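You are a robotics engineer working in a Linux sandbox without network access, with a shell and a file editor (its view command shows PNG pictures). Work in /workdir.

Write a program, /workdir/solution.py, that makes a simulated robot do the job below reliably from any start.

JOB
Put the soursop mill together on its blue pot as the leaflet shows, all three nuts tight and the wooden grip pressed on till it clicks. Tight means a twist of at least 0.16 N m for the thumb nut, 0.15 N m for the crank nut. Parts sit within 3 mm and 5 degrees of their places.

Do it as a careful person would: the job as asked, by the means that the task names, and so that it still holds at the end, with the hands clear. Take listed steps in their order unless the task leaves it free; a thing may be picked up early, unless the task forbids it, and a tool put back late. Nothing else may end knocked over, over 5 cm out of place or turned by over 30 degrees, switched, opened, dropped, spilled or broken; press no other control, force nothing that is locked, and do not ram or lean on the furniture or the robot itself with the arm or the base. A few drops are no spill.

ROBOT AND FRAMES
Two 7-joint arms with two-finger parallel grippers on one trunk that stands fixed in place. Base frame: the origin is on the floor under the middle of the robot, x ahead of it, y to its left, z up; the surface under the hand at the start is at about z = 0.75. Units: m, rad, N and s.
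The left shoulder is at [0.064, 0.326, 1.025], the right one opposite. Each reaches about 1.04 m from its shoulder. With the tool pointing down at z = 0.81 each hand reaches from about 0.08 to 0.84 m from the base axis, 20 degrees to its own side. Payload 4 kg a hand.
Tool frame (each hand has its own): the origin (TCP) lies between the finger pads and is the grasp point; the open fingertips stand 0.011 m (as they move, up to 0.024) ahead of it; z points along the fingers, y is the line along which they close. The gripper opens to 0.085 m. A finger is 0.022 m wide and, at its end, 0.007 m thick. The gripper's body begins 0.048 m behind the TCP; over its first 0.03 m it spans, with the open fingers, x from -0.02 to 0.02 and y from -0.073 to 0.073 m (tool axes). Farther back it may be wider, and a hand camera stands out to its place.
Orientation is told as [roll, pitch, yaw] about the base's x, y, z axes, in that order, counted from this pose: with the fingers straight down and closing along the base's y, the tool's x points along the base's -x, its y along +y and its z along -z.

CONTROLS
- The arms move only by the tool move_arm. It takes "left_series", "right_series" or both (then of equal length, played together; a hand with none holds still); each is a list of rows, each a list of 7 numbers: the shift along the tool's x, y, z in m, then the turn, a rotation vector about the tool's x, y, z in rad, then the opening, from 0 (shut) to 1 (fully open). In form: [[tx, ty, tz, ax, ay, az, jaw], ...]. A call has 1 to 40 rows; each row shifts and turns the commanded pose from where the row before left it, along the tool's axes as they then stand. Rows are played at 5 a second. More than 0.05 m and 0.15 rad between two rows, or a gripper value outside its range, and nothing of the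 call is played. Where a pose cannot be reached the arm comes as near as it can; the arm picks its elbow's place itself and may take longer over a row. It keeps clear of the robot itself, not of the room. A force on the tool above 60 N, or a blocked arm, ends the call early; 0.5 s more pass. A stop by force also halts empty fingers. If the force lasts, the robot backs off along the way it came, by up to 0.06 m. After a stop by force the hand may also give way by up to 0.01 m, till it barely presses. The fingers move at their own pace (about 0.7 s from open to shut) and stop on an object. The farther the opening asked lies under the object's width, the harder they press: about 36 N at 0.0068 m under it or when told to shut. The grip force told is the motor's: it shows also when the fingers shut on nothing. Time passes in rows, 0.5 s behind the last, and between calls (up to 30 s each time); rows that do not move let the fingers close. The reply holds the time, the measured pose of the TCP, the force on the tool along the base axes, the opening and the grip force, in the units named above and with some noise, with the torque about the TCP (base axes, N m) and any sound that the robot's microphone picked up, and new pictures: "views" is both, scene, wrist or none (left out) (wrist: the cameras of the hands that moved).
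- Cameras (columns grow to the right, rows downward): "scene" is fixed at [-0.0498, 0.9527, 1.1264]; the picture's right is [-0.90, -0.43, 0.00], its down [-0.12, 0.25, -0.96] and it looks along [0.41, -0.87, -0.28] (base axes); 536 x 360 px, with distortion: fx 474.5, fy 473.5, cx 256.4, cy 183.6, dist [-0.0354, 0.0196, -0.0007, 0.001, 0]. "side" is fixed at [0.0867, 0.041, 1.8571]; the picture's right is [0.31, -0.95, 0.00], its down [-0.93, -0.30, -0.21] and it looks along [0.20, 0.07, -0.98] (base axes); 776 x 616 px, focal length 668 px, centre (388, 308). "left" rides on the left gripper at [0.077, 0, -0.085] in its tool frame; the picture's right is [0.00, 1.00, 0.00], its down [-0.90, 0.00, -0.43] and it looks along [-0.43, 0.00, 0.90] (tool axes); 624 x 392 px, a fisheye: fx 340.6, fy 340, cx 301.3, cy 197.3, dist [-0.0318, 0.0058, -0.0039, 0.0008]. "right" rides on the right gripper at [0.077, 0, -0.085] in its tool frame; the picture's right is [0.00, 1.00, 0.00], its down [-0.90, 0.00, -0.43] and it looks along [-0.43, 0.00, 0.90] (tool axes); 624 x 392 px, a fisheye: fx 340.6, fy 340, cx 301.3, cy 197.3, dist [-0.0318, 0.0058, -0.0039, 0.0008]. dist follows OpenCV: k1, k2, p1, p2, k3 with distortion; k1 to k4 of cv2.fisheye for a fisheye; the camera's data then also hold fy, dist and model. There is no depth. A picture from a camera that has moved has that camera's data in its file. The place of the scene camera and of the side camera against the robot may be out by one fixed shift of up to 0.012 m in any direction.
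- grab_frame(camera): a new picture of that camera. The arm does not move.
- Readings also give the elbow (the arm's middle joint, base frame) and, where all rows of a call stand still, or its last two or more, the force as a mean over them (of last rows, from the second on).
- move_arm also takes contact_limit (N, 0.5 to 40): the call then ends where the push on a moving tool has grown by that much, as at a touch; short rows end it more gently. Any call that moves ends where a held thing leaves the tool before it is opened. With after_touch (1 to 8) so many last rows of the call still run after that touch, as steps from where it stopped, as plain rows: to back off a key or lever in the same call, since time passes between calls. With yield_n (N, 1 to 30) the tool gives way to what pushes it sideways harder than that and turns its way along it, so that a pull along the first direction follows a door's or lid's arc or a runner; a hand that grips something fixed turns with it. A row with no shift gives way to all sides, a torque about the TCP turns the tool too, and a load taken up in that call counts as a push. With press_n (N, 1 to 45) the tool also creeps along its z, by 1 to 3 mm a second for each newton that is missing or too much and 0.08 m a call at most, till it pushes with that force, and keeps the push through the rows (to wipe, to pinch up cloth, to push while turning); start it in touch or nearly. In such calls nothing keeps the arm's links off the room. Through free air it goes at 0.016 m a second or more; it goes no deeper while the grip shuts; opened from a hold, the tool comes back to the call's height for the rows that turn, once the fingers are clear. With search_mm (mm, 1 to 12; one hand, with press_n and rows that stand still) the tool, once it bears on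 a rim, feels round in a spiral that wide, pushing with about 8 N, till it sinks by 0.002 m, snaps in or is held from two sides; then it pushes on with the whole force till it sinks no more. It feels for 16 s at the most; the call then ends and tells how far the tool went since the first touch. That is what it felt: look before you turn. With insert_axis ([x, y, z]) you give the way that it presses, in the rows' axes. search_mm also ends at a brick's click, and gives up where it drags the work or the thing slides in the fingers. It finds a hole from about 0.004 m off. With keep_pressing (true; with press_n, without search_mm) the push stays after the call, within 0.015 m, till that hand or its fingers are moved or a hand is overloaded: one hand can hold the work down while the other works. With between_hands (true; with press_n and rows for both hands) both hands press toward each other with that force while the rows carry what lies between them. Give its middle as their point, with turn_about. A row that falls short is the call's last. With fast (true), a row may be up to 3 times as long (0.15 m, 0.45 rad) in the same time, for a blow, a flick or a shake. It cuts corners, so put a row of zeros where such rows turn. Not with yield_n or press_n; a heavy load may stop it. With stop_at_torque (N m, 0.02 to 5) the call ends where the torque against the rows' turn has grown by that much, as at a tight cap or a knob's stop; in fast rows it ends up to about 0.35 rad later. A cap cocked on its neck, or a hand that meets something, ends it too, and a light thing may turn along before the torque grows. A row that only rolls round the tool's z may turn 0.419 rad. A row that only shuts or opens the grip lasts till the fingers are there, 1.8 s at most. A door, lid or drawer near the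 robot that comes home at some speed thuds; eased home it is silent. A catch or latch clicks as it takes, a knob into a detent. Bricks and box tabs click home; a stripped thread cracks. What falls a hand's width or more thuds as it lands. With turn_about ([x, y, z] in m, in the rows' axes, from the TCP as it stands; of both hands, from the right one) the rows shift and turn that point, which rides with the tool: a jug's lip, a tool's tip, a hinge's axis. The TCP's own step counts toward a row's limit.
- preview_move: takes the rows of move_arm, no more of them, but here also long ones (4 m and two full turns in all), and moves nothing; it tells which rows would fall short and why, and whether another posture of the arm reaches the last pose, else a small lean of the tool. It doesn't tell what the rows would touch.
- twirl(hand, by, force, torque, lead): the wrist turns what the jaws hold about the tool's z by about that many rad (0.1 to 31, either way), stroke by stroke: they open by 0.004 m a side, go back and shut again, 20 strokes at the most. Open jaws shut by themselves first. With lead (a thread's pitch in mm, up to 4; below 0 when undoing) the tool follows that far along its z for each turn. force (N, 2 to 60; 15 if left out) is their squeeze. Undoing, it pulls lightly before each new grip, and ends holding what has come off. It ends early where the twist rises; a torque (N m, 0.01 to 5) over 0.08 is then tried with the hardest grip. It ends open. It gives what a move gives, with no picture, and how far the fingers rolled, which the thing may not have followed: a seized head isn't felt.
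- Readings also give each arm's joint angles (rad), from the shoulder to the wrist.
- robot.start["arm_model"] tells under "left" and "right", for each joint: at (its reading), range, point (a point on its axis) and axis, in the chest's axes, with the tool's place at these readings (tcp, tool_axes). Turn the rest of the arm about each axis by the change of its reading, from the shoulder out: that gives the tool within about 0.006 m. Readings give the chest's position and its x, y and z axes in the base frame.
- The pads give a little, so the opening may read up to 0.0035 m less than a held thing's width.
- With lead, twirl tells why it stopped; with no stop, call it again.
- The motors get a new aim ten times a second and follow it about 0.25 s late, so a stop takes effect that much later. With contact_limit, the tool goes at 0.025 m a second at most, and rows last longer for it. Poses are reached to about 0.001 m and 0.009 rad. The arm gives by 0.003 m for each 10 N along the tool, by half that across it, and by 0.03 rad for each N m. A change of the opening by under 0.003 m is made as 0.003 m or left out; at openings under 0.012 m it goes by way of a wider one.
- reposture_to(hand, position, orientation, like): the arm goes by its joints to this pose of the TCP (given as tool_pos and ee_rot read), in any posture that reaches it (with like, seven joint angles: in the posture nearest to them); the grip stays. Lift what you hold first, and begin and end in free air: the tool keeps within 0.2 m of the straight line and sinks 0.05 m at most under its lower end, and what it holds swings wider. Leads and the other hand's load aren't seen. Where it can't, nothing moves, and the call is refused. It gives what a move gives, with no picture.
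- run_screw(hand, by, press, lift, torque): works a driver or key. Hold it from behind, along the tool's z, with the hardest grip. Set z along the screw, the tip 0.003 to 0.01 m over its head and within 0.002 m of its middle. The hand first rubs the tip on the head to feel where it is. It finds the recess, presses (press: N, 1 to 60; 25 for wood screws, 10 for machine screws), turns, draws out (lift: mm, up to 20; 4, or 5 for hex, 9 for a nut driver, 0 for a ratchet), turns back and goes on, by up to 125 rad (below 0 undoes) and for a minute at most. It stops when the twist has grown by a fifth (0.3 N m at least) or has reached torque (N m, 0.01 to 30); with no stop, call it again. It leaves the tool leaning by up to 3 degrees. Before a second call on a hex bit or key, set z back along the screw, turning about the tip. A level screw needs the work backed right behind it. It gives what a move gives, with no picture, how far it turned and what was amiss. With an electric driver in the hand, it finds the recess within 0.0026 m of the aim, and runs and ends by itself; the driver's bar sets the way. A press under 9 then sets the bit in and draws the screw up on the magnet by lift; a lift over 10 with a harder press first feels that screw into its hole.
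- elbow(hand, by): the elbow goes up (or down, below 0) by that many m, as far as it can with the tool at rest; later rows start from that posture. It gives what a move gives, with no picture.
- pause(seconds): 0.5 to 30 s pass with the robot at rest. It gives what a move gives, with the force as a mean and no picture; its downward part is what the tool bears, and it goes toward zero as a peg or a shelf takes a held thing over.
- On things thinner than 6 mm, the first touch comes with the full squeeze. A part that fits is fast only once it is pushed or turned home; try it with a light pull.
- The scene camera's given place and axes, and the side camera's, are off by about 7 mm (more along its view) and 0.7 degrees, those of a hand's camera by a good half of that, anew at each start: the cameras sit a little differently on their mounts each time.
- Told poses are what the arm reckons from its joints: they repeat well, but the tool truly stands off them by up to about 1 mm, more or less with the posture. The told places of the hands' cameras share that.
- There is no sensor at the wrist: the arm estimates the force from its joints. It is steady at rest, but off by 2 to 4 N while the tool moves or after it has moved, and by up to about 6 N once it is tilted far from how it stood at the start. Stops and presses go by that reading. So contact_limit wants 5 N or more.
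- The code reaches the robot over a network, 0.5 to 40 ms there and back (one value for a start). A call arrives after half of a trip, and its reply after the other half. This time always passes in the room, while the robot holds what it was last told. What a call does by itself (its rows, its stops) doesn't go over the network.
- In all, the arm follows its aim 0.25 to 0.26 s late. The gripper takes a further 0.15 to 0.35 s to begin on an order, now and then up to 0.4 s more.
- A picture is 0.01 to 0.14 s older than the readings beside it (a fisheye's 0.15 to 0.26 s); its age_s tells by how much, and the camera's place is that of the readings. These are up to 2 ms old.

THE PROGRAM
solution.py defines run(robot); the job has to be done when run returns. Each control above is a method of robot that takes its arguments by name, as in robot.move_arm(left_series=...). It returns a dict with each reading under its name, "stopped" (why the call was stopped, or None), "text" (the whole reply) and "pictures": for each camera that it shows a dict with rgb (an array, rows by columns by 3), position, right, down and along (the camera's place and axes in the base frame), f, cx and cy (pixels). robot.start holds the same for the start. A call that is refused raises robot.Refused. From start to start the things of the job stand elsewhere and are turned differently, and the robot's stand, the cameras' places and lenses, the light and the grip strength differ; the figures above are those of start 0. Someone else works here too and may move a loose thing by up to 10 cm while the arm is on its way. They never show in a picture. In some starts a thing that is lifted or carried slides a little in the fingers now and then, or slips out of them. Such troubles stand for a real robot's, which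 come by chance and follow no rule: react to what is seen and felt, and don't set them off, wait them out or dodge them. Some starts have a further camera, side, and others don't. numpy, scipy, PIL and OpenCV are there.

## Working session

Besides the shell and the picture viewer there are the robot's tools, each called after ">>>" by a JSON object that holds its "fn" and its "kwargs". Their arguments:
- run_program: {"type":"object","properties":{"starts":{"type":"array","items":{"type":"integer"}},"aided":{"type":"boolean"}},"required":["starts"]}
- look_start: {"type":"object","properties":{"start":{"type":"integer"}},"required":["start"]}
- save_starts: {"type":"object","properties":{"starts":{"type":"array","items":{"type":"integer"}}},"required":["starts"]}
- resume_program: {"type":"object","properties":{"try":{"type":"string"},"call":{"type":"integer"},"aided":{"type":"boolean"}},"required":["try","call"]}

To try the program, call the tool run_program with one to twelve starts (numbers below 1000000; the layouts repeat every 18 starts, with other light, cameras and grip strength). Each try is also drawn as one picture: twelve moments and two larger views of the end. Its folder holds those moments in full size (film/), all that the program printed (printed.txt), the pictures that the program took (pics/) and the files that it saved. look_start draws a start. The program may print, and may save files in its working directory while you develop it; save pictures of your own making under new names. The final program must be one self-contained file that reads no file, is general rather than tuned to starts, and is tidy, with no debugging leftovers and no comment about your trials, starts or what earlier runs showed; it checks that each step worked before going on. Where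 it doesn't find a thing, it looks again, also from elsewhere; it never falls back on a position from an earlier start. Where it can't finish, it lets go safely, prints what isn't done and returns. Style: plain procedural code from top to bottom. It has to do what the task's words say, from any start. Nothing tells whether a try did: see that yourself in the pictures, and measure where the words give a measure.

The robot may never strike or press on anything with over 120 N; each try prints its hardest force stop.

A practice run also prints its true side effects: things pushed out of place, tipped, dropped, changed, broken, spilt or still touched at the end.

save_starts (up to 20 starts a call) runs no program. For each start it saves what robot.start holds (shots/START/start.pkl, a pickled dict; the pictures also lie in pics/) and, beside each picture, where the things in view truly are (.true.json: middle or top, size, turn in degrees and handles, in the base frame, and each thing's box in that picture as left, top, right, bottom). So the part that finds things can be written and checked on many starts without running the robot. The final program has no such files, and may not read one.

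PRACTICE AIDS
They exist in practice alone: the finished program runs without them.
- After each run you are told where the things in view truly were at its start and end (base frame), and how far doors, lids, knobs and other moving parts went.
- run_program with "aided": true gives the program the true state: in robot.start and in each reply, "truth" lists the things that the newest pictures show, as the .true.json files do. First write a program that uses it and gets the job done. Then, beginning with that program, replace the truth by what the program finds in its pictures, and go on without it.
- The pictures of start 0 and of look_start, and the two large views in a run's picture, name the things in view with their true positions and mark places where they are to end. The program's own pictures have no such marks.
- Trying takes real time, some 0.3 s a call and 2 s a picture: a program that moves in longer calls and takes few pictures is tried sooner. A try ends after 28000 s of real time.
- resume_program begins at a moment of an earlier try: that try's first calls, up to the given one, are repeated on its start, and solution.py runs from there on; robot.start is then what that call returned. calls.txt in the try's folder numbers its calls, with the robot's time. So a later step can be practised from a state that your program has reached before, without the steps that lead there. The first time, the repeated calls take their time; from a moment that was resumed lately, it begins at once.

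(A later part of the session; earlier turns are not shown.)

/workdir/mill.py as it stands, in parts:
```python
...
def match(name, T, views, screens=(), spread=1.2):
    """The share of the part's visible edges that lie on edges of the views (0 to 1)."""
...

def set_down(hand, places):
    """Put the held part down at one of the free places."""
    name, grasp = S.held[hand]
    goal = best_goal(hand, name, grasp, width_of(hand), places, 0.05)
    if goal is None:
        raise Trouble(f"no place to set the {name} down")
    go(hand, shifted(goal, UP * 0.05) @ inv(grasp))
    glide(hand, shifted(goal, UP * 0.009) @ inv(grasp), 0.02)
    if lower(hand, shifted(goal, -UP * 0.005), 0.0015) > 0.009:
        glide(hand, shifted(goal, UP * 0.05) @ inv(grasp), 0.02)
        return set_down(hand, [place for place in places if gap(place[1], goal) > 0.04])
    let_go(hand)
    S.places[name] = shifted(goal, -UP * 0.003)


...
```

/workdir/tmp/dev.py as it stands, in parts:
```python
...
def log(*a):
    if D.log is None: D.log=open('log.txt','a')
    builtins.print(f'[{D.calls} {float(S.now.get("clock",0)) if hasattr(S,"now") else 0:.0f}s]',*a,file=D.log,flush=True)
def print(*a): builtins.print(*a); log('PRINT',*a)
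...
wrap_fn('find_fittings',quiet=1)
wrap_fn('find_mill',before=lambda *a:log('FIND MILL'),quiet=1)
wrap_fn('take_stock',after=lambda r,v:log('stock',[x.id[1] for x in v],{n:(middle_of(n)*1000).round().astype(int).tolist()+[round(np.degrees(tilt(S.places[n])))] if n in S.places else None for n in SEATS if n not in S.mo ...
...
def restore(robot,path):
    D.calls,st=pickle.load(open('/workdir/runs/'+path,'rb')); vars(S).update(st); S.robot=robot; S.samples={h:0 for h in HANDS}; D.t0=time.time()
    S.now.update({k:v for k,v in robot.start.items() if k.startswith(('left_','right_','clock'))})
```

>>> {"fn": "run_program", "kwargs": {"starts": [18,19,21,22,31,35], "aided": true}}

```text
start 18: the program ran to its end; ended at 1093 s after 596 calls; force stops 0; side effects: none; picture: runs/016_start18/film.png
truly, at the start (base frame, m): enamel catch pot middle [0.478, 0.113, 0.785], turned 172.0 degrees; mill hopper middle [0.494, 0.443, 0.799], turned -99.0 degrees; sieve disc middle [0.292, 0.277, 0.768], turned 52.0 degrees; red paddle rotor middle [0.551, -0.276, 0.808], turned -111.0 degrees; coil spring middle [0.558, -0.181, 0.769], turned 8.0 degrees; brass bush middle [0.425, -0.328, 0.763], turned -13.0 degrees; bridge bar middle [0.306, -0.209, 0.771], turned -90.0 degrees; crank arm middle [0.422, -0.274, 0.773], turned 82.0 degrees; thumb nut middle [0.463, 0.287, 0.766], turned -164.0 degrees; thumb nut middle [0.358, 0.509, 0.766], turned 67.0 degrees; crank nut middle [0.318, -0.064, 0.762], turned -164.0 degrees; wooden crank grip middle [0.524, -0.142, 0.771], turned -150.0 degrees; soursop mill parts board middle [0.428, 0.374, 0.754], turned -96.0 degrees; soursop mill parts board middle [0.416, -0.21, 0.764], turned -90.0 degrees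; soursop mill leaflet middle [0.742, 0.043, 0.883], turned -84.0 degrees
truly, at the end (base frame, m): enamel catch pot middle [0.478, 0.113, 0.785], turned 172.0 degrees; mill hopper middle [0.479, 0.115, 0.841], turned -121.0 degrees; sieve disc middle [0.478, 0.115, 0.814], turned 43.0 degrees; red paddle rotor middle [0.477, 0.115, 0.861], turned -121.0 degrees; coil spring middle [0.477, 0.115, 0.845], turned 1.0 degrees; brass bush middle [0.478, 0.115, 0.861], turned 56.0 degrees; bridge bar middle [0.477, 0.114, 0.869], turned -120.0 degrees; crank arm middle [0.422, -0.274, 0.773], turned 82.0 degrees; thumb nut middle [0.524, 0.192, 0.885], turned 143.0 degrees; thumb nut middle [0.358, 0.509, 0.766], turned 67.0 degrees; crank nut middle [0.318, -0.064, 0.762], turned -164.0 degrees; wooden crank grip middle [0.524, -0.142, 0.771], turned -150.0 degrees; soursop mill parts board middle [0.416, -0.21, 0.764], turned -90.0 degrees
first thumb nut: the left hand fell short of [0.52 0.19 0.89]
first thumb nut: the first thumb nut was not found
first thumb nut: no clear way for the left hand to [0.35 0.5  1.06]
first thumb nut: no clear way for the left hand to [0.35 0.5  1.06]
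first thumb nut: no clear way for the left hand to [0.35 0.5  1.06]
Stopped, as the first thumb nut could not be mounted. Not done: first thumb nut, second thumb nut, crank, crank nut, grip.

start 19: the program ran to its end; ended at 1434 s after 595 calls; force stops 0; side effects: mill crank is still touched; picture: runs/016_start19/film.png
truly, at the start (base frame, m): enamel catch pot middle [0.512, 0.049, 0.785], turned 8.0 degrees; mill hopper middle [0.547, 0.44, 0.799], turned -109.0 degrees; sieve disc middle [0.365, 0.286, 0.768], turned -91.0 degrees; red paddle rotor middle [0.606, -0.365, 0.802], turned -133.0 degrees; coil spring middle [0.546, -0.188, 0.769], turned 45.0 degrees; brass bush middle [0.262, -0.316, 0.761], turned 104.0 degrees; bridge bar middle [0.307, -0.275, 0.771], turned -85.0 degrees; crank arm middle [0.308, -0.11, 0.76], turned -5.0 degrees; thumb nut middle [0.48, 0.258, 0.766], turned -156.0 degrees; thumb nut middle [0.299, 0.385, 0.761], turned 153.0 degrees; crank nut middle [0.403, -0.122, 0.764], turned 154.0 degrees; wooden crank grip middle [0.529, -0.136, 0.771], turned -119.0 degrees; soursop mill leaflet middle [0.745, 0.083, 0.883], turned -92.0 degrees; soursop mill parts board middle [0.462, 0.344, 0.754], turned -91.0 degrees; soursop mill parts board middle [0.416, -0.266, 0.764], turned -85.0 degrees
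truly, at the end (base frame, m): enamel catch pot middle [0.512, 0.049, 0.785], turned 8.0 degrees; mill hopper middle [0.513, 0.049, 0.841], turned -130.0 degrees; sieve disc middle [0.513, 0.05, 0.814], turned -104.0 degrees; red paddle rotor middle [0.514, 0.05, 0.861], turned -131.0 degrees; coil spring middle [0.514, 0.05, 0.845], turned 26.0 degrees; brass bush middle [0.514, 0.05, 0.861], turned 63.0 degrees; bridge bar middle [0.513, 0.05, 0.869], turned 51.0 degrees; crank arm middle [0.345, -0.332, 1.031], turned -89.0 degrees; thumb nut middle [0.57, 0.119, 0.88], turned 176.0 degrees; thumb nut middle [0.455, -0.02, 0.88], turned 143.0 degrees; crank nut middle [0.403, -0.122, 0.764], turned 154.0 degrees; wooden crank grip middle [0.529, -0.136, 0.771], turned -119.0 degrees; soursop mill parts board middle [0.416, -0.266, 0.764], turned -85.0 degrees; soursop mill parts board middle [0.462, 0.344, 0.754], turned -91.0 degrees
crank: the right hand fell short of [0.28 0.14 0.84]
Stopped, as the right hand fell short of [0.28 0.15 0.84]. Not done: crank, crank nut, grip.

start 21: the program crashed; ended at 1561 s after 690 calls; force stops 0; side effects: mill knob is still touched; picture: runs/016_start21/film.png
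truly, at the start (base frame, m): enamel catch pot middle [0.501, 0.085, 0.785], turned -171.0 degrees; mill hopper middle [0.542, 0.379, 0.799], turned -93.0 degrees; sieve disc middle [0.345, 0.332, 0.768], turned -159.0 degrees; red paddle rotor middle [0.617, -0.138, 0.809], turned 171.0 degrees; coil spring middle [0.435, -0.294, 0.769], turned 66.0 degrees; brass bush middle [0.393, -0.119, 0.755], turned -49.0 degrees; bridge bar middle [0.376, -0.291, 0.771], turned -84.0 degrees; crank arm middle [0.641, -0.334, 0.773], turned -119.0 degrees; thumb nut middle [0.427, 0.468, 0.766], turned 4.0 degrees; thumb nut middle [0.375, 0.482, 0.766], turned 59.0 degrees; crank nut middle [0.313, -0.253, 0.762], turned -96.0 degrees; wooden crank grip middle [0.415, -0.255, 0.771], turned 115.0 degrees; soursop mill parts board middle [0.486, -0.28, 0.764], turned -84.0 degrees; soursop mill parts board middle [0.482, 0.381, 0.754], turned -93.0 degrees; soursop mill leaflet middle [0.797, 0.12, 0.883], turned -86.0 degrees
truly, at the end (base frame, m): enamel catch pot middle [0.5, 0.087, 0.785], turned -174.0 degrees; mill hopper middle [0.501, 0.087, 0.841], turned -130.0 degrees; sieve disc middle [0.501, 0.088, 0.814], turned -174.0 degrees; red paddle rotor middle [0.501, 0.088, 0.861], turned -128.0 degrees; coil spring middle [0.501, 0.089, 0.845], turned 97.0 degrees; brass bush middle [0.502, 0.088, 0.861], turned -57.0 degrees; bridge bar middle [0.501, 0.088, 0.869], turned 50.0 degrees; crank arm middle [0.52, 0.111, 0.902], turned 52.0 degrees; thumb nut middle [0.558, 0.157, 0.88], turned -18.0 degrees; thumb nut middle [0.443, 0.018, 0.88], turned 33.0 degrees; crank nut middle [0.503, 0.088, 0.92], turned -129.0 degrees; wooden crank grip middle [0.417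, -0.254, 0.771], turned 59.0 degrees; soursop mill leaflet middle [0.797, 0.12, 0.883], turned -86.0 degrees; soursop mill parts board middle [0.482, 0.381, 0.754], turned -93.0 degrees; soursop mill parts board middle [0.486, -0.28, 0.764], turned -84.0 degrees
Traceback (most recent call last):
  File "solution.py", line 1706, in run
    try: _run(Proxy(robot))
         ~~~~^^^^^^^^^^^^^^
  File "solution.py", line 1622, in run
    mount(name)
    ~~~~~^^^^^^
  File "solution.py", line 1685, in g
    try: r=f(*a,**k)
           ~^^^^^^^^
  File "solution.py", line 1577, in mount
    fence_crank(other(hand))
    ~~~~~~~~~~~^^^^^^^^^^^^^
  File "solution.py", line 1545, in fence_crank
    options.append((before[0] - 3 * inward - grasp.lean + 2 * T[2, 0], T))
                                             ^^^^^^^^^^
AttributeError: 'types.SimpleNamespace' object has no attribute 'lean'

start 22: the program ran to its end; ended at 1594 s after 827 calls; force stops 0; side effects: mill grip on the floor; picture: runs/016_start22/film.png
truly, at the start (base frame, m): enamel catch pot middle [0.49, 0.031, 0.785], turned 93.0 degrees; mill hopper middle [0.506, 0.289, 0.799], turned 6.0 degrees; sieve disc middle [0.307, 0.255, 0.768], turned -22.0 degrees; red paddle rotor middle [0.481, -0.295, 0.809], turned 12.0 degrees; coil spring middle [0.578, -0.252, 0.769], turned -89.0 degrees; brass bush middle [0.309, -0.404, 0.76], turned -16.0 degrees; bridge bar middle [0.314, -0.263, 0.771], turned -88.0 degrees; crank arm middle [0.56, -0.123, 0.773], turned -77.0 degrees; thumb nut middle [0.394, 0.482, 0.761], turned -18.0 degrees; thumb nut middle [0.31, 0.42, 0.766], turned 168.0 degrees; crank nut middle [0.449, -0.131, 0.767], turned 39.0 degrees; wooden crank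 grip middle [0.27, -0.159, 0.771], turned 86.0 degrees; soursop mill parts board middle [0.424, 0.339, 0.754], turned -90.0 degrees; soursop mill parts board middle [0.424, -0.259, 0.764], turned -88.0 degrees; soursop mill leaflet middle [0.744, 0.065, 0.883], turned -88.0 degrees
truly, at the end (base frame, m): enamel catch pot middle [0.491, 0.03, 0.785], turned 93.0 degrees; mill hopper middle [0.492, 0.03, 0.841], turned -131.0 degrees; sieve disc middle [0.493, 0.03, 0.814], turned -42.0 degrees; red paddle rotor middle [0.493, 0.03, 0.861], turned 50.0 degrees; coil spring middle [0.494, 0.031, 0.845], turned -93.0 degrees; brass bush middle [0.494, 0.031, 0.861], turned 19.0 degrees; bridge bar middle [0.493, 0.03, 0.869], turned 50.0 degrees; crank arm middle [0.56, -0.122, 0.773], turned -77.0 degrees; thumb nut middle [0.578, 0.18, 0.758], turned 82.0 degrees; thumb nut middle [0.433, -0.038, 0.88], turned 142.0 degrees; crank nut middle [0.449, -0.131, 0.767], turned 39.0 degrees; wooden crank grip middle [0.365, -0.459, 0.013], turned -119.0 degrees; soursop mill parts board middle [0.424, -0.259, 0.764], turned -88.0 degrees
bush: the right hand met something: stopped in row 7 (right hand): the held thing left the tool; the commanded pose is now the measured one
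second thumb nut: the second thumb nut slipped out of the fingers
second thumb nut: the second thumb nut does not sit as it should
second thumb nut: the second thumb nut was not found
second thumb nut: no clear way for the left hand to [0.35 0.5  1.06]
second thumb nut: no clear way for the left hand to [0.35 0.5  1.06]
Stopped, as the second thumb nut could not be mounted. Not done: second thumb nut, crank, crank nut, grip.

start 31: the program ran to its end; ended at 1559 s after 972 calls; force stops 0; side effects: none; picture: runs/016_start31/film.png
truly, at the start (base frame, m): enamel catch pot middle [0.405, 0.134, 0.785], turned -16.0 degrees; mill hopper middle [0.531, 0.505, 0.799], turned 175.0 degrees; sieve disc middle [0.353, 0.37, 0.768], turned -87.0 degrees; red paddle rotor middle [0.489, -0.228, 0.809], turned 5.0 degrees; coil spring middle [0.465, -0.356, 0.761], turned 50.0 degrees; brass bush middle [0.532, -0.101, 0.763], turned -175.0 degrees; bridge bar middle [0.321, -0.191, 0.771], turned -87.0 degrees; crank arm middle [0.572, -0.046, 0.773], turned 63.0 degrees; thumb nut middle [0.299, 0.456, 0.766], turned 77.0 degrees; thumb nut middle [0.376, 0.529, 0.766], turned -162.0 degrees; crank nut middle [0.557, -0.148, 0.767], turned -178.0 degrees; wooden crank grip middle [0.371, -0.177, 0.771], turned -66.0 degrees; soursop mill parts board middle [0.446, 0.434, 0.754], turned -87.0 degrees; soursop mill parts board middle [0.431, -0.185, 0.764], turned -87.0 degrees; soursop mill leaflet middle [0.72, 0.091, 0.883], turned -90.0 degrees
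truly, at the end (base frame, m): enamel catch pot middle [0.405, 0.134, 0.785], turned -16.0 degrees; mill hopper middle [0.405, 0.133, 0.841], turned -118.0 degrees; sieve disc middle [0.405, 0.134, 0.814], turned -77.0 degrees; red paddle rotor middle [0.405, 0.134, 0.861], turned 66.0 degrees; coil spring middle [0.406, 0.134, 0.845], turned 51.0 degrees; brass bush middle [0.406, 0.135, 0.861], turned -172.0 degrees; bridge bar middle [0.429, 0.158, 0.869], turned 123.0 degrees; crank arm middle [0.572, -0.046, 0.773], turned 63.0 degrees; thumb nut middle [0.299, 0.456, 0.766], turned 77.0 degrees; thumb nut middle [0.376, 0.529, 0.766], turned -162.0 degrees; crank nut middle [0.557, -0.148, 0.767], turned -178.0 degrees; wooden crank grip middle [0.376, -0.174, 0.771], turned 12.0 degrees; soursop mill parts board middle [0.446, 0.434, 0.754], turned -87.0 degrees; soursop mill parts board middle [0.431, -0.185, 0.764], turned -87.0 degrees
sieve: the sieve is no longer where it was
bar: the right hand met something: stopped in row 3 (right hand): the held thing left the tool; the commanded pose is now the measured one
bar: the right hand met something: stopped in row 6 (right hand): the held thing left the tool; the commanded pose is now the measured one
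bar: the bar was not found
bar: the bar was not found
bar: the bar was not found
Stopped, as the bar could not be mounted. Not done: bar, first thumb nut, second thumb nut, crank, crank nut, grip.

start 35: the program crashed; ended at 1538 s after 704 calls; force stops 0; side effects: mill knob is still touched; picture: runs/016_start35/film.png
truly, at the start (base frame, m): enamel catch pot middle [0.638, 0.036, 0.785], turned 10.0 degrees; mill hopper middle [0.665, 0.459, 0.799], turned -27.0 degrees; sieve disc middle [0.443, 0.245, 0.768], turned 130.0 degrees; red paddle rotor middle [0.72, -0.296, 0.809], turned -174.0 degrees; coil spring middle [0.586, -0.294, 0.769], turned 4.0 degrees; brass bush middle [0.647, -0.241, 0.763], turned -169.0 degrees; bridge bar middle [0.48, -0.303, 0.771], turned -81.0 degrees; crank arm middle [0.591, -0.203, 0.776], turned 31.0 degrees; thumb nut middle [0.496, 0.47, 0.766], turned 45.0 degrees; thumb nut middle [0.504, 0.419, 0.766], turned 69.0 degrees; crank nut middle [0.711, -0.179, 0.767], turned -19.0 degrees; wooden crank grip middle [0.61, -0.353, 0.771], turned -171.0 degrees; soursop mill parts board middle [0.589, -0.286, 0.764], turned -81.0 degrees; soursop mill parts board middle [0.584, 0.352, 0.754], turned -86.0 degrees
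truly, at the end (base frame, m): enamel catch pot middle [0.634, 0.036, 0.785], turned 8.0 degrees; mill hopper middle [0.635, 0.036, 0.841], turned -126.0 degrees; sieve disc middle [0.635, 0.036, 0.814], turned 120.0 degrees; red paddle rotor middle [0.635, 0.036, 0.861], turned -125.0 degrees; coil spring middle [0.634, 0.037, 0.845], turned -81.0 degrees; brass bush middle [0.636, 0.036, 0.861], turned -180.0 degrees; bridge bar middle [0.635, 0.036, 0.869], turned 54.0 degrees; crank arm middle [0.652, 0.06, 0.903], turned 55.0 degrees; thumb nut middle [0.689, 0.109, 0.88], turned 50.0 degrees; thumb nut middle [0.582, -0.036, 0.88], turned 56.0 degrees; crank nut middle [0.636, 0.037, 0.917], turned -17.0 degrees; wooden crank grip middle [0.609, -0.347, 0.771], turned 111.0 degrees; soursop mill leaflet middle [0.872, 0.106, 0.883], turned -88.0 degrees; soursop mill parts board middle [0.584, 0.352, 0.754], turned -86.0 degrees; soursop mill parts board middle [0.588, -0.286, 0.764], turned -81.0 degrees
Traceback (most recent call last):
  File "solution.py", line 1706, in run
    try: _run(Proxy(robot))
         ~~~~^^^^^^^^^^^^^^
  File "solution.py", line 1622, in run
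    mount(name)
    ~~~~~^^^^^^
  File "solution.py", line 1685, in g
    try: r=f(*a,**k)
           ~^^^^^^^^
  File "solution.py", line 1577, in mount
    fence_crank(other(hand))
    ~~~~~~~~~~~^^^^^^^^^^^^^
  File "solution.py", line 1545, in fence_crank
    options.append((before[0] - 3 * inward - grasp.lean + 2 * T[2, 0], T))
                                             ^^^^^^^^^^
AttributeError: 'types.SimpleNamespace' object has no attribute 'lean'
```

```bash
cd /workdir; cut -c1-210 runs/016_start21/log.txt | grep -v "^\s" | head -150
```

```text
[66 100s] stock [5, 8, 11, 14, 17, 22, 25, 28, 31, 34] {'hopper': [542, 379, 799, 0], 'sieve': [345, 332, 768, 0], 'rotor': [618, -137, 809, 0], 'spring': [435, -293, 769, 0], 'bush': [376, 473, 769, 90], 'bar'
[66 100s] CHECKPOINT 66_hopper real 290
[75 144s]   recognise hopper [69, 72, 75] 0.58 [542.2 378.9 758.5] tilt 0.0@-175 yaw 87.4 TRUE-ME [-0.1  0.1 -0.7] tilt 0 yaw -93.0
[75 144s] take left hopper lean 27 tooltilt 27 cost 0.0 room 20
[79 156s]   fit hopper [79] [541.6 378.7 758.4] tilt 0.1@111 yaw 87.5 d [-0.6 -0.2 -0.1] m [0.48] TRUE-ME [ 0.4  0.3 -0.6] tilt 0 yaw -93.0
[87 165s]   fit hopper [87] [  2.5 -41.4  99.5] tilt 153.0@-88 yaw -57.1 d [2.4 0.3 1.6] m [0.51] 
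[87 165s]   taken pinch 3.2 now 3.2 off plan [2.48 0.27 1.88]
[92 170s]   fit hopper [92] [  2.4 -41.1  99.6] tilt 152.9@-88 yaw -57.1 d [-0.1  0.4  0. ] m [0.53] 
[92 170s]   fit rim [92] [501.1  84.8 750.7] tilt 0.0@-81 yaw 0.0 d [-0.4 -0.2 -0. ] m [0.43] 
[95 178s]   lower hopper short -1.0 [501.5  86.8] F [ 1.1  0.9 -0.6]
[109 199s]   fit rim [103, 106, 109] [502.7  86.  750.7] tilt 0.0@-162 yaw -0.0 d [1.6 1.2 0. ] m [0.07 0.11 0.08] 
[109 199s]   fit hopper [103, 106, 109] [502.   85.8 800.7] tilt 0.2@80 yaw 57.5 d [ 0.9  0.9 -0. ] m [0.59 0.68 0.56] TRUE-ME [-0.   0.1 -0.9] tilt 0 yaw -123.0
[109 199s] sits hopper True seat [501.1  84.8 800.7] tilt 0.0@0 yaw 60.4
[109 199s] CHECKPOINT 109_sieve real 389
[118 214s]   recognise sieve [112, 115, 118] 0.55 [345.1 332.1 758.5] tilt 0.0@156 yaw -24.0 TRUE-ME [-0.1 -0.1  0. ] tilt 0 yaw -159.0
[118 214s] take left sieve lean 0 tooltilt 0 cost 0.0 room 20
[122 221s]   fit sieve [122] [344.7 331.8 758.4] tilt 0.0@141 yaw -24.0 d [-0.4 -0.3 -0. ] m [0.45] TRUE-ME [0.3 0.2 0.1] tilt 0 yaw -159.0
[130 230s]   fit sieve [130] [-0.8  0.2 31.4] tilt 179.2@-94 yaw 30.1 d [-0.9  0.2  0.9] m [0.42] 
[130 230s]   taken pinch 16.0 now 16.0 off plan [ 0.07 -0.   -0.03]
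[142 256s]   fit sieve [142] [-0.8  0.1 31.3] tilt 179.3@-68 yaw 30.2 d [-0.9  0.1  0.9] m [0.45] 
[142 256s]   fit hopper [136, 139, 142] [502.   85.9 800.5] tilt 0.2@81 yaw 57.3 d [ 0.   0.1 -0.1] m [0.37 0.39 0.53] TRUE-ME [-0.   0.  -0.8] tilt 0 yaw -123.0
[145 259s] move_arm {'contact_limit': 6} | stopped in row 19 (left hand): the force on the tool changed by as much as was asked; the commanded pose now l | 
[145 264s]   lower sieve short 0.7 [502.6  85.7] F [0.3 0.6 1.2]
[159 285s]   fit hopper [153, 156, 159] [501.7  85.8 800.6] tilt 0.2@85 yaw 57.5 d [-0.3 -0.1  0. ] m [0.38 0.48 0.33] TRUE-ME [ 0.3  0.1 -0.8] tilt 0 yaw -123.0
[159 285s]   fit sieve [153, 156, 159] [502.3  85.9 804.8] tilt 0.3@71 yaw -32.3 d [ 0.3 -0.   0.8] m [0.62 0.57 0.57] TRUE-ME [-0.3 -0.9 -0.3] tilt 0 yaw -168.0
[159 285s] sits sieve True seat [502.   85.9 804. ] tilt 0.0@0 yaw -32.7
[159 285s] CHECKPOINT 159_rotor real 498
[170 305s]   recognise rotor [164, 167, 170] 0.64 [ 616.9 -137.3  758.2] tilt 0.0@-99 yaw -8.4 TRUE-ME [ 0.1 -0.7 -0.2] tilt 0 yaw 171.0
[170 305s] take right rotor lean 0 tooltilt 0 cost 0.0 room 20
[177 321s]   fit rotor [177] [ 616.8 -137.6  758.3] tilt 0.1@-100 yaw -8.5 d [-0.1 -0.4  0. ] m [0.62] TRUE-ME [ 0.3 -0.3 -0.3] tilt 0 yaw 171.0
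[185 330s]   fit rotor [185] [-0.4  0.2 82.4] tilt 179.4@-170 yaw 14.8 d [ 0.3  0.2 -0. ] m [0.6] 
[185 330s]   taken pinch 9.7 now 9.7 off plan [-0.7  -0.   -0.69]
[196 352s]   fit rotor [196] [-0.4  0.2 82.1] tilt 179.6@-166 yaw 14.8 d [ 0.3  0.2 -0.2] m [0.57] 
[196 352s]   fit hopper [190, 193, 196] [500.7  86.2 800.6] tilt 0.2@83 yaw 57.4 d [-0.9  0.4  0. ] m [0.56 0.5  0.52] TRUE-ME [ 1.3 -0.3 -0.9] tilt 0 yaw -123.0
[196 352s]   fit sieve [190, 193, 196] [500.8  86.4 804.9] tilt 0.4@70 yaw -32.4 d [-0.5  0.1  0. ] m [0.58 0.53 0.56] TRUE-ME [ 1.1 -1.4 -0.4] tilt 0 yaw -168.0
[199 358s]   lower rotor short -0.9 [500.9  86.4] F [0.9 1.1 0.6]
[213 378s]   fit hopper [207, 210, 213] [500.6  86.1 800.7] tilt 0.2@83 yaw 57.3 d [-0.1 -0.1  0.1] m [0.49 0.54 0.46] TRUE-ME [ 1.4 -0.2 -0.9] tilt 0 yaw -123.0
[213 378s]   fit rotor [207, 210, 213] [500.7  86.6 810.2] tilt 0.3@-102 yaw 57.2 d [-0.2  0.2 -0.7] m [0.55 0.6  0.6 ] TRUE-ME [ 1.4 -0.3 -0.2] tilt 0 yaw -123.0
[213 378s] sits rotor True seat [500.9  86.4 810.9] tilt 0.0@-7 yaw 57.4
[213 378s] CHECKPOINT 213_spring real 602
[222 393s]   recognise spring [216, 219, 222] 0.44 [ 434.1 -293.9  758.5] tilt 0.0@145 yaw -35.1 TRUE-ME [ 0.9 -0.1 -0.3] tilt 0 yaw 66.0
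[222 393s]   recognise grip [216, 219, 222] 0.55 [ 407.5 -235.3  769.3] tilt 85.0@-64 yaw 116.0 TRUE-ME [ 0.3  0.1 -0.2] tilt 85 yaw 59.0
[222 393s] take right spring lean 0 tooltilt 0 cost 0.0 room 20
[226 406s]   fit spring [226] [ 434.1 -294.1  758.5] tilt 0.0@-57 yaw -35.1 d [-0.  -0.2 -0. ] m [0.58] TRUE-ME [ 0.9  0.1 -0.2] tilt 0 yaw 66.0
[234 415s]   fit spring [234] [-1.6  0.2 33.8] tilt 179.9@-125 yaw -0.3 d [-1.4  0.2  2.2] m [0.46] 
[234 415s]   taken pinch 17.2 now 17.2 off plan [-0.18 -0.   -0.33]
[243 433s]   fit spring [243] [-2.9  0.4 35.1] tilt 176.4@-4 yaw -0.3 d [-2.7  0.4  3.5] m [0.52] 
[243 433s]   fit hopper [237, 240, 243] [500.7  86.1 800.7] tilt 0.1@83 yaw 57.1 d [ 0.1 -0.   0. ] m [0.54 0.51 0.53] TRUE-ME [ 1.3 -0.2 -1. ] tilt 0 yaw -123.0
[243 433s]   fit shaft [237, 240, 243] [500.7  86.5 810.4] tilt 0.2@-66 yaw 56.9 d [-0.1 -0.   0.2] m [0.59 0.51 0.56] 
[246 435s] move_arm {'contact_limit': 6} | stopped in row 18 (right hand): the force on the tool changed by as much as was asked; the commanded pose now  | 
[246 439s]   lower spring short 52.8 [500.8  86.6] F [0.3 0.5 0.4]
[250 442s] move_arm {'contact_limit': 6} | stopped in row 7 (right hand): the force on the tool changed by as much as was asked; the commanded pose now l | 
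[250 444s]   lower spring short 53.0 [500.7  86.6] F [ 1.4 -0.2  1.8]
[254 446s] move_arm {'contact_limit': 6} | stopped in row 7 (right hand): the force on the tool changed by as much as was asked; the commanded pose now l | 
[254 448s]   lower spring short 52.8 [500.8  85.4] F [-0.6 -0.3  1. ]
[258 451s] move_arm {'contact_limit': 6} | stopped in row 7 (right hand): the force on the tool changed by as much as was asked; the commanded pose now l | 
[258 452s]   lower spring short 52.7 [501.5  86.7] F [-0.2 -2.6  1.4]
[262 455s] move_arm {'contact_limit': 6} | stopped in row 6 (right hand): the force on the tool changed by as much as was asked; the commanded pose now l | 
[262 457s]   lower spring short 52.6 [500.   85.9] F [ 1.3 -1.6  1.6]
[266 459s] move_arm {'contact_limit': 6} | stopped in row 6 (right hand): the force on the tool changed by as much as was asked; the commanded pose now l | 
[266 461s]   lower spring short 52.6 [501.4  86.2] F [0.7 0.2 0.7]
[270 463s] move_arm {'contact_limit': 6} | stopped in row 7 (right hand): the force on the tool changed by as much as was asked; the commanded pose now l | 
[270 465s]   lower spring short 52.6 [500.8  87.5] F [ 0.6 -0.9  0.6]
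[274 468s] move_arm {'contact_limit': 6} | stopped in row 8 (right hand): the force on the tool changed by as much as was asked; the commanded pose now l | 
[274 470s]   lower spring short 52.5 [500.5  85.1] F [-0.3 -1.6  0.9]
[278 472s] move_arm {'contact_limit': 6} | stopped in row 7 (right hand): the force on the tool changed by as much as was asked; the commanded pose now l | 
[278 474s]   lower spring short 52.8 [502.   86.4] F [ 1.3 -0.1  0.7]
[282 485s]   lower spring short -3.4 [499.1  86.7] F [ 0.9 -0.7  1.7]
[296 510s]   fit hopper [290, 293, 296] [500.6  86.  800.7] tilt 0.1@86 yaw 57.4 d [-0.1 -0.1 -0. ] m [0.36 0.51 0.38] TRUE-ME [ 1.4 -0.1 -0.9] tilt 0 yaw -123.0
[296 510s]   fit spring [290, 293, 296] [500.7  86.4 833.5] tilt 2.0@-9 yaw -3.1 d [ 0.  -0.  -1.4] m [0.47 0.43 0.44] TRUE-ME [0.9 0.6 0.7] tilt 0 yaw 102.0
[296 510s] sits spring True seat [500.7  86.4 834.9] tilt 0.0@0 yaw -3.1
[296 510s] CHECKPOINT 296_bush real 799
[311 550s]   recognise bush [300, 305, 308, 311] 0.17 [375.9 476.9 758. ] tilt 0.0@-38 yaw 141.7 TRUE-ME [  17.1 -595.9   -7.5] tilt 0 yaw -49.0
[343 590s] stock [314, 317, 320, 323, 326, 331, 334, 337, 340, 343] {'bush': [393, -118, 755, 0], 'bar': [376, -290, 771, 0], 'first thumb nut': [427, 468, 766, 0], 'second thumb nut': [374, 482, 763, 12], 'cra
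[352 611s]   recognise bush [346, 349, 352] 0.56 [ 392.6 -118.6  750.6] tilt 0.0@30 yaw -149.7 TRUE-ME [ 0.4 -0.4 -0.1] tilt 0 yaw -49.0
[352 611s] take right bush lean 0 tooltilt 0 cost 0.0 room 20
[356 624s]   fit bush [356] [ 392.8 -119.   750.6] tilt 0.0@-16 yaw -149.7 d [ 0.2 -0.4  0. ] m [0.56] TRUE-ME [ 0.2  0.  -0.1] tilt 0 yaw -49.0
[364 633s]   fit bush [364] [-1.6  0.4 27.8] tilt 176.9@-3 yaw 149.8 d [-1.6  0.4  2. ] m [0.67] 
[364 633s]   taken pinch 22.8 now 22.8 off plan [-1.64  0.37  1.59]
[375 656s]   fit bush [375] [-1.7  0.5 27.9] tilt 177.1@-4 yaw 149.8 d [-0.1  0.1  0.2] m [0.6] 
[375 656s]   fit hopper [369, 372, 375] [500.7  86.2 800.7] tilt 0.1@87 yaw 57.2 d [0.1 0.2 0. ] m [0.54 0.5  0.57] TRUE-ME [ 1.3 -0.3 -0.9] tilt 0 yaw -123.0
[375 656s]   fit shaft [369, 372, 375] [501.1  86.6 810.5] tilt 0.5@-68 yaw 57.0 d [ 0.3 -0.   0.1] m [0.48 0.45 0.48] 
[378 665s]   lower bush short -1.3 [500.6  85.8] F [-1.6 -0.4  2.1]
[392 686s]   fit hopper [386, 389, 392] [500.6  86.1 800.7] tilt 0.1@90 yaw 57.3 d [-0.1 -0.1 -0. ] m [0.4  0.54 0.42] TRUE-ME [ 1.4 -0.2 -0.9] tilt 0 yaw -123.0
[392 686s]   fit bush [386, 389, 392] [501.8  85.7 856.6] tilt 1.9@-180 yaw -152.8 d [ 0.6 -0.5  0.1] m [0.6  0.53 0.46] TRUE-ME [ 1.3  0.3 -0.2] tilt 0 yaw -52.0
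[392 686s] sits bush True seat [501.2  86.2 856.5] tilt 0.0@-33 yaw -153.0
[392 686s] CHECKPOINT 392_bar real 1024
[401 701s]   recognise bar [395, 398, 401] 0.64 [ 375.8 -290.6  767.7] tilt 0.0@-90 yaw 95.6 TRUE-ME [ 0.2 -0.4  0.3] tilt 0 yaw -84.0
[401 701s]   recognise crank nut [395, 398, 401] 0.60 [ 318.3 -250.9  755.9] tilt 42.3@-157 yaw 14.3 TRUE-ME [ 0.3  0.2 -0.5] tilt 42 yaw -96.0
[401 701s] take right bar lean 0 tooltilt 0 cost 0.0 room 20
[405 709s]   fit bar [405] [ 375.6 -290.   767.7] tilt 0.0@96 yaw 95.6 d [-0.2  0.6 -0. ] m [0.66] TRUE-ME [ 0.4 -1.   0.3] tilt 0 yaw -84.0
[413 717s]   fit bar [413] [-0.6  0.5 25.6] tilt 178.9@-157 yaw -179.7 d [-0.4  0.5  0.6] m [0.67] 
[413 717s]   taken pinch 23.9 now 23.9 off plan [-0.15  0.   -0.12]
[424 740s]   fit bar [424] [-0.6  0.5 25.5] tilt 179.6@-77 yaw -179.8 d [-0.4  0.5  0.5] m [0.59] 
[424 740s]   fit hopper [418, 421, 424] [500.9  86.4 800.7] tilt 0.1@91 yaw 57.5 d [ 0.3  0.3 -0. ] m [0.47 0.4  0.44] TRUE-ME [ 1.1 -0.5 -0.9] tilt 0 yaw -123.0
[424 740s]   fit shaft [418, 421, 424] [500.8  86.6 810.4] tilt 0.7@-4 yaw 57.4 d [-0.4 -0.1  0. ] m [0.46 0.47 0.  ] 
[424 740s]   fit ears [418, 421, 424] [500.9  86.4 800.8] tilt 0.1@97 yaw 57.5 d [0.  0.  0.1] m [0.5  0.43 0.  ] 
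[427 743s] move_arm {'contact_limit': 6} | stopped in row 25 (right hand): the force on the tool changed by as much as was asked; the commanded pose now  | 
[427 748s]   lower bar short 2.5 [502.3  86.5] F [0.4 0.6 0.7]
[431 751s] move_arm {'contact_limit': 6} | stopped in row 6 (right hand): the force on the tool changed by as much as was asked; the commanded pose now l | 
[431 753s]   lower bar short 2.4 [501.9  87.3] F [ 0.4 -0.6  0.3]
[435 757s]   lower bar short -2.6 [501.1  85.4] F [ 0.5  0.3 -0.4]
[438 759s] move_arm {'contact_limit': 6} | stopped in row 18 (right hand): the force on the tool changed by as much as was asked; the commanded pose now  | 
[438 763s]   lower bar short -0.1 [500.4  85.6] F [0.5 0.7 1. ]
[452 783s]   fit hopper [446, 449, 452] [500.6  86.3 800.7] tilt 0.1@97 yaw 57.4 d [-0.3 -0.1 -0. ] m [0.5  0.49 0.44] TRUE-ME [ 1.4 -0.4 -1. ] tilt 0 yaw -123.0
[452 783s]   fit bar [446, 449, 452] [500.7  86.2 866.3] tilt 1.0@152 yaw -122.7 d [-0.2 -0.3  0.2] m [0.67 0.66 0.61] TRUE-ME [ 0.4 -0.2 -0.3] tilt 0 yaw 57.0
[452 783s] sits bar True seat [500.9  86.5 866.1] tilt 0.0@0 yaw -122.5
[452 783s] CHECKPOINT 452_first_thumb_nut real 1175
[463 803s]   recognise first thumb nut [457, 460, 463] 0.54 [427.2 468.8 757.9] tilt 0.0@178 yaw -2.4 TRUE-ME [-0.2 -0.8  0.1] tilt 0 yaw 4.0
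[463 803s]   recognise second thumb nut [457, 460, 463] 0.63 [375.2 482.  757.8] tilt 0.0@-96 yaw 84.2 TRUE-ME [-0.2  0.   0.2] tilt 0 yaw 59.0
[463 803s] take left first thumb nut lean 0 tooltilt 0 cost 0.0 room 20
[467 816s]   fit first thumb nut [467] [427.2 468.9 757.8] tilt 0.0@137 yaw -2.4 d [-0.  0. -0.] m [0.56] TRUE-ME [-0.2 -0.9  0.2] tilt 0 yaw 4.0
[475 825s]   fit first thumb nut [475] [-0.4 -0.1 30.3] tilt 179.8@-127 yaw 0.2 d [-0.7 -0.1  0.7] m [0.55] 
[475 825s]   taken pinch 25.2 now 25.2 off plan [ 0.24 -0.   -0.12]
[484 844s]   fit first thumb nut [484] [-0.3  0.  30.4] tilt 179.0@-170 yaw 0.2 d [-0.6  0.   0.7] m [0.54] 
[484 844s]   fit hopper [478, 481, 484] [502.4  86.  800.8] tilt 0.1@94 yaw 57.7 d [ 1.8 -0.3  0.1] m [0.33 0.42 0.39] TRUE-ME [-0.4 -0.1 -1.1] tilt 0 yaw -123.0
[484 844s]   fit stud [478, 481, 484] [551.  161.8 871.9] tilt 0.0@22 yaw 57.7 d [ 0.5 -0.3 -0.2] m [0.63 0.57 0.65] 
[487 846s] move_arm {'contact_limit': 6} | stopped in row 12 (left hand): the force on the tool changed by as much as was asked; the commanded pose now l | 
[487 849s]   lower first thumb nut short 6.0 [550.9 161.6] F [ 0.7  1.9 -1.1]
[488 849s] twirl {'hand': 'left', 'by': 15, 'lead': 1.0, 'torque': 0.1} |  | fingers rolled: 14.992 / strokes: 6
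[488 913s]   twirled (14.992, False) [551.1 162.2 905.8] tilt 0.9@165 yaw 37.8
[491 914s] twirl {'hand': 'left', 'by': 15, 'lead': 1.0, 'torque': 0.1} |  | fingers rolled: 13.963 / strokes: 5
[491 975s]   twirled (13.963, False) [550.9 162.4 903. ] tilt 0.4@-124 yaw -42.2
[494 977s] twirl {'hand': 'left', 'by': 15, 'lead': 1.0, 'torque': 0.1} | the twist at the wrist rose to the torque asked for | fingers rolled: 8.308 / strokes: 5 / stopped: the twist at the wrist rose to the t
[494 1029s]   twirled (8.308, True) [551.3 163.1 901.9] tilt 0.7@-93 yaw 62.7
[497 1031s] twirl {'hand': 'left', 'by': 0.4, 'lead': 1.0, 'torque': 0.28} |  | fingers rolled: 0.401 / strokes: 1
[497 1037s]   twirled (0.401, False) [553.5 161.5 902. ] tilt 0.3@130 yaw 39.9
[500 1039s] twirl {'hand': 'left', 'by': 0.4, 'lead': 1.0, 'torque': 0.28} | the twist at the wrist rose to the torque asked for | fingers rolled: 0.244 / strokes: 2 / stopped: the twist at the wrist rose to th
[500 1052s]   twirled (0.244, True) [554.7 160.7 901.1] tilt 0.1@109 yaw 19.2
[514 1070s]   fit hopper [508, 511, 514] [499.2  87.7 800.9] tilt 0.1@89 yaw 54.9 d [-3.2  1.6  0.1] m [0.41 0.46 0.41] TRUE-ME [-0.2 -0.7 -1.2] tilt 0 yaw -127.0
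[514 1070s]   fit first thumb nut [508, 511, 514] [553.4 159.6 872.4] tilt 1.0@135 yaw 0.0 d [-1.3 -1.1  0.6] m [0.52 0.62 0.55] TRUE-ME [-0.3 -0.7 -0.4] tilt 0 yaw -16.0
[514 1070s] sits first thumb nut True seat [554.7 160.7 871.9] tilt 0.0@0 yaw 0.0
[514 1070s] CHECKPOINT 514_second_thumb_nut real 1734
[523 1085s]   recognise second thumb nut [517, 520, 523] 0.56 [374.8 482.1 758.1] tilt 0.0@118 yaw -62.1 TRUE-ME [ 0.2 -0.1 -0.1] tilt 0 yaw 59.0
[523 1085s] take left second thumb nut lean 0 tooltilt 0 cost 0.0 room 20
[527 1094s]   fit second thumb nut [527] [374.9 482.2 758. ] tilt 0.0@-178 yaw -62.1 d [ 0.1  0.1 -0. ] m [0.56] TRUE-ME [ 0.1 -0.2 -0. ] tilt 0 yaw 59.0
[535 1103s]   fit second thumb nut [535] [-0.5  0.1 31.1] tilt 178.8@-162 yaw 60.0 d [-0.5  0.1  1.1] m [0.56] 
[535 1103s]   taken pinch 25.6 now 25.6 off plan [-0.06 -0.    0.31]
[547 1132s]   fit second thumb nut [547] [-0.3  0.1 30.9] tilt 178.0@-170 yaw 60.0 d [-0.3  0.1  0.9] m [0.56] 
[547 1132s]   fit hopper [541, 544, 547] [499.   87.2 800.8] tilt 0.1@88 yaw 53.3 d [-0.3 -0.5 -0.1] m [0.44 0.28 0.43] TRUE-ME [ 0.  -0.2 -1. ] tilt 0 yaw -127.0
[547 1132s]   fit stud [541, 544, 547] [445.3  15.6 872. ] tilt 0.0@-86 yaw 53.3 d [ 0.1  0.3 -0.3] m [0.67 0.56 0.63] 
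[550 1134s] move_arm {'contact_limit': 6} | stopped in row 11 (left hand): the force on the tool changed by as much as was asked; the commanded pose now l | 
[550 1137s]   lower second thumb nut short 6.2 [445.4  15.6] F [ 0.9 -0.1  0.1]
[551 1137s] twirl {'hand': 'left', 'by': 15, 'lead': 1.0, 'torque': 0.1} |  | fingers rolled: 14.992 / strokes: 6
[551 1199s]   twirled (14.992, False) [445.   16.5 906.2] tilt 0.6@-163 yaw 33.7
[554 1201s] twirl {'hand': 'left', 'by': 15, 'lead': 1.0, 'torque': 0.1} |  | fingers rolled: 14.312 / strokes: 6
[554 1263s]   twirled (14.312, False) [444.8  16.5 904. ] tilt 0.3@135 yaw -66.4
[557 1265s] twirl {'hand': 'left', 'by': 15, 'lead': 1.0, 'torque': 0.1} | the twist at the wrist rose to the torque asked for | fingers rolled: 8.308 / strokes: 5 / stopped: the twist at the wrist rose to the 
[557 1317s]   twirled (8.308, True) [444.9  17.7 903.2] tilt 0.9@-93 yaw 39.3
[560 1318s] twirl {'hand': 'left', 'by': 0.4, 'lead': 1.0, 'torque': 0.28} | the twist at the wrist rose to the torque asked for | fingers rolled: 0.14 / strokes: 2 / stopped: the twist at the wrist rose to the
```

```bash
cd /workdir && cat > tmp/sum.py <<'E'
# compact digest of run logs: python3 tmp/sum.py 016 [parts...]
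import sys,glob,re,numpy as np
def nums(s): return np.array([float(x) for x in re.findall(r'-?\d+\.?\d*',s)])
for d in sorted(glob.glob('/workdir/runs/'+sys.argv[1]+'*')):
    out=[]; cur=''; ref=None
    for l in open(d+'/log.txt'):
        c=l[1:l.index(' ')] if l.startswith('[') else ''; b=l[l.index(']')+1:].strip() if l.startswith('[') else ''
        if b.startswith('CHECKPOINT'):
            out.append(cur); n=b.split()[1]; cur=f' {n[:14]}:'; ref=None
        elif b.startswith('recognise'):
            m=re.match(r'recognise (.*?) \[.*?\] (\S+) .*tilt (\S+)@.*?(TRUE-ME (\[.*\]) tilt (\d+))?( yaw \S+)?$',b)
            if m and m[1].replace(' ','_')[:6] in cur[:20]:
                t=re.search(r'TRUE-ME (\[.*\]) tilt (\d+)',b); e=np.linalg.norm(nums(t[1])) if t else 0
                cur+=f' R{m[2][1:]}'+(f't{float(m[3]):.0f}' if float(m[3])>3 else '')+(f'(e{e:.0f})' if e>2 else '')+(f'(T{t[2]})' if t and abs(int(t[2])-float(m[3]))>5 else '')
        elif b.startswith('take '): m=re.search(r'lean (\d+) tooltilt (\d+)',b); cur+=f' take{c}'+(f'/L{m[1]}' if m[1]!='0' else '')
        elif b.startswith('taken'):
            v=nums(b); cur+=f'(off {v[2]:.1f},{v[4]:.1f})' if abs(v[2])>1 or abs(v[4])>1.2 else ''
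        elif b.startswith('SLIDE'): cur+=' '+b
        elif b.startswith('set_down'): cur+=' down'; ref=None
        elif b.startswith('lower'):
            v=nums(b[b.index('short'):]); cur+=f' {v[0]:.1f}'+('' if ref is None else f'@{v[1]-ref[0]:.1f},{v[2]-ref[1]:.1f}'); ref=v[1:3] if ref is None else ref
        elif b.startswith('twirled'): v=re.search(r'\((\S+), (\w)',b); cur+=f' tw{float(v[1]):.1f}'+'!'*(v[2]=='T')
        elif b.startswith('stock'): cur+=' STOCK'
        elif b.startswith('FIND MILL'): cur+=' FINDMILL'
        elif b.startswith('sits'): cur+=' ok' if 'True' in b else ' NOTSIT'
        elif b.startswith('PRINT'): cur+=f' <{c} {b[b.find(":")+2:][:60]}>'
        elif b.startswith('REFUSED'): cur+=' REFUSED'
        elif 'sound' in b: cur+=f' SOUND{c}('+b[b.index('sound'):][:40]+')'
    print(d.split('/')[-1])
    for o in out+[cur]:
        if o and (len(sys.argv)<3 or any(a in o[:20] for a in sys.argv[2:])): print(o[:420])
E
python3 tmp/sum.py 016
```

```text
016_start18
 STOCK
 66_hopper: R.53 take75/L27(off 1.9,1.6) -1.2 ok
 109_sieve: R.48 take118/L15 0.2 ok
 159_rotor: R.59t15 take170 0.4 ok
 213_spring: R.48 take222(off -1.7,0.0) -1.2 ok
 261_bush: R.61 take271(off -1.8,1.7) -0.9 ok
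 309_bar: R.64 take318 -3.0 0.2@0.8,-0.5 ok
 361_first_thum: R.53 take375(off -1.9,1.9) 7.6 tw6.8 <407 the left hand fell short of [0.52 0.19 0.89]>
 411_first_thum: STOCK R.18t180(e208)(T0) STOCK R.19t80(e319)(T0) STOCK R.21t90(e327)(T0) STOCK <577 the first thumb nut was not found>
 579_first_thum: R.24t91(e594)(T0) <588 no clear way for the left hand to [0.35 0.5  1.06]>
 590_first_thum: <590 no clear way for the left hand to [0.35 0.5  1.06]>
 592_first_thum: <592 no clear way for the left hand to [0.35 0.5  1.06]> <594 first thumb nut, second thumb nut, crank, crank nut, grip.>
 end:
016_start19
 STOCK
 66_hopper: R.56 take75/L27(off 1.6,2.3) -0.7 ok
 107_sieve: R.44 take116 -0.5 ok
 156_rotor: R.59t32 take167/L15 -1.2 ok
 207_spring: R.48 take216(off -2.4,3.6) 52.2 -1.9@-1.7,-0.3 ok
 258_bush: R.50t46 take268/L60(off 1.1,-2.3) down 3.9 R.63 take299(off -1.2,1.9) -1.1@45.8,298.1 ok
 337_bar: R.63 take346 3.2 3.0@-0.4,0.0 -2.1@-0.6,-1.2 0.1@-1.3,-0.8 ok
 397_first_thum: R.51 take408 5.0 tw15.0 tw13.8 tw8.9! tw0.0! ok
 458_second_thu: R.45t47 take467/L45 down 2.6 R.51 take498 6.1@18.3,-446.8 tw15.0 tw14.1 tw8.8! tw0.4 tw0.1! ok
 552_crank: R.60t90 take563/L45 down REFUSED REFUSED <584 the right hand fell short of [0.28 0.14 0.84]> down <589 crank, crank nut, grip.>
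 end:
016_start21
 STOCK
 66_hopper: R.58 take75/L27(off 2.5,1.9) -1.0 ok
 109_sieve: R.55 take118 0.7 ok
 159_rotor: R.64 take170 -0.9 ok
 213_spring: R.44 take222 52.8 53.0@-0.1,0.0 52.8@0.0,-1.2 52.7@0.7,0.1 52.6@-0.8,-0.7 52.6@0.6,-0.4 52.6@0.0,0.9 52.5@-0.3,-1.5 52.8@1.2,-0.2 -3.4@-1.7,0.1 ok
 296_bush: R.17(e596) STOCK R.56 take352(off -1.6,1.6) -1.3 ok
 392_bar: R.64 take401 2.5 2.4@-0.4,0.8 -2.6@-1.2,-1.1 -0.1@-1.9,-0.9 ok
 452_first_thum: R.54 take463 6.0 tw15.0 tw14.0 tw8.3! tw0.4 tw0.2! ok
 514_second_thu: R.56 take523 6.2 tw15.0 tw14.3 tw8.3! tw0.1! ok
 574_crank: R.61 take585(off -1.0,1.8) -1.7 ok
 623_crank_nut: R.38t43 take632/L45 down 3.6 R.46 take663 7.6@121.6,204.9
 end:
016_start22
 STOCK
 66_hopper: R.50 take75/L27 0.2 ok
 110_sieve: R.45 take119 -0.1 ok
 159_rotor: R.61 take170 -0.4 ok
 210_spring: R.45 take219(off -1.3,3.7) 63.5 52.0@-1.6,0.4 -2.8@0.8,0.1 ok
 265_bush: R.53t29 take275/L15 down <288 the right hand met something: stopped in row 7 (right hand):>
 290_bush: STOCK R.53 take334(off -1.9,2.6) -1.9 ok
 372_bar: R.58 take381 -3.0 -0.8@-1.7,-0.4 ok
 424_first_thum: R.59 take435 6.7 tw15.0 tw14.3 tw8.3! tw0.4 tw0.1! ok
 486_second_thu: R.53t50 take496 down 2.1 R.56 take530 <542 the second thumb nut slipped out of the fingers>
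 544_second_thu: STOCK R.55 take588 10.6 5.8@-0.7,0.3 tw3.8! tw0.0! NOTSIT <634 the second thumb nut does not sit as it should>
 636_second_thu: R.15t79(e96)(T0) STOCK R.20t55(e432)(T0) STOCK R.21t55(e377)(T0) STOCK R.23t91(e447)(T0) STOCK <810 the second thumb nut was not found>
 812_second_thu: R.18t92(e371)(T0) <821 no clear way for the left hand to [0.35 0.5  1.06]>
 823_second_thu: <823 no clear way for the left hand to [0.35 0.5  1.06]> <825 second thumb nut, crank, crank nut, grip.>
 end:
016_start31
 STOCK
 66_hopper: R.53 take75/L27(off -2.4,2.0) -1.6 ok
 110_sieve: R.49 take119 <123 the sieve is no longer where it was>
 125_sieve: R.16(e42) STOCK R.48 take178 0.7 ok
 219_rotor: R.70 take230(off -1.2,0.3) 0.9 ok
 270_spring: R.47 take279 -0.6 ok
 318_bush: R.56 take328(off -1.1,1.6) -1.7 ok
 366_bar: R.66 take375 <385 the right hand met something: stopped in row 3 (right hand):>
 387_bar: STOCK R.64 take431 <452 the right hand met something: stopped in row 6 (right hand):>
 454_bar: STOCK R.22(e575) STOCK R.22(e590) STOCK R.21(e594) STOCK <618 the bar was not found>
 620_bar: R.23(e593) STOCK R.22(e590) STOCK R.22(e595) STOCK R.22(e592) STOCK <792 the bar was not found>
 794_bar: R.22(e592) STOCK R.22(e589) STOCK R.21(e593) STOCK R.23(e586) STOCK <966 the bar was not found> <968 bar, first thumb nut, second thumb nut, crank, crank nut, gr>
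 end:
016_start35
 STOCK
 115_hopper: R.53 take124/L27(off 1.3,-0.3) -1.3 ok
 156_sieve: R.52 take165 0.2 ok
 205_rotor: R.62 take216/L15 -1.0 ok
 257_spring: R.39 take266/L15(off -1.6,0.6) REFUSED REFUSED REFUSED REFUSED REFUSED REFUSED 74.2 74.2@0.0,-0.7 74.1@-0.2,-0.7 74.1@0.5,0.1 74.3@-0.5,-0.5 73.9@1.3,-1.6 62.8@-0.5,1.0 63.4@0.2,-1.4 61.5@1.4,-0.2 50.5@-0.8,0.1 50.7@0.1,-2.1 50.3@0.8,1.0 50.3@-0.9,-1.5 50.6@1.7,-0.9 -1.1@-0.7,-0.2 ok
 364_bush: R.52 take376(off -1.7,2.2) -1.7 ok
 414_bar: R.58 take423 2.1 1.9@0.0,1.4 -1.9@-0.5,-0.4 -0.1@-0.8,1.7 ok
 466_first_thum: R.54 take477(off -0.1,1.9) 4.4 tw15.0 tw13.4 tw8.8! tw0.1! ok
 525_second_thu: R.53 take534 6.2 tw15.0 tw13.8 tw8.8! tw0.0! ok
 582_crank: R.46t25 take593 down 2.6 R.67 take624/L15 -1.2@210.4,151.3 ok
 664_crank_nut: R.58 take673 6.6
 end:
```

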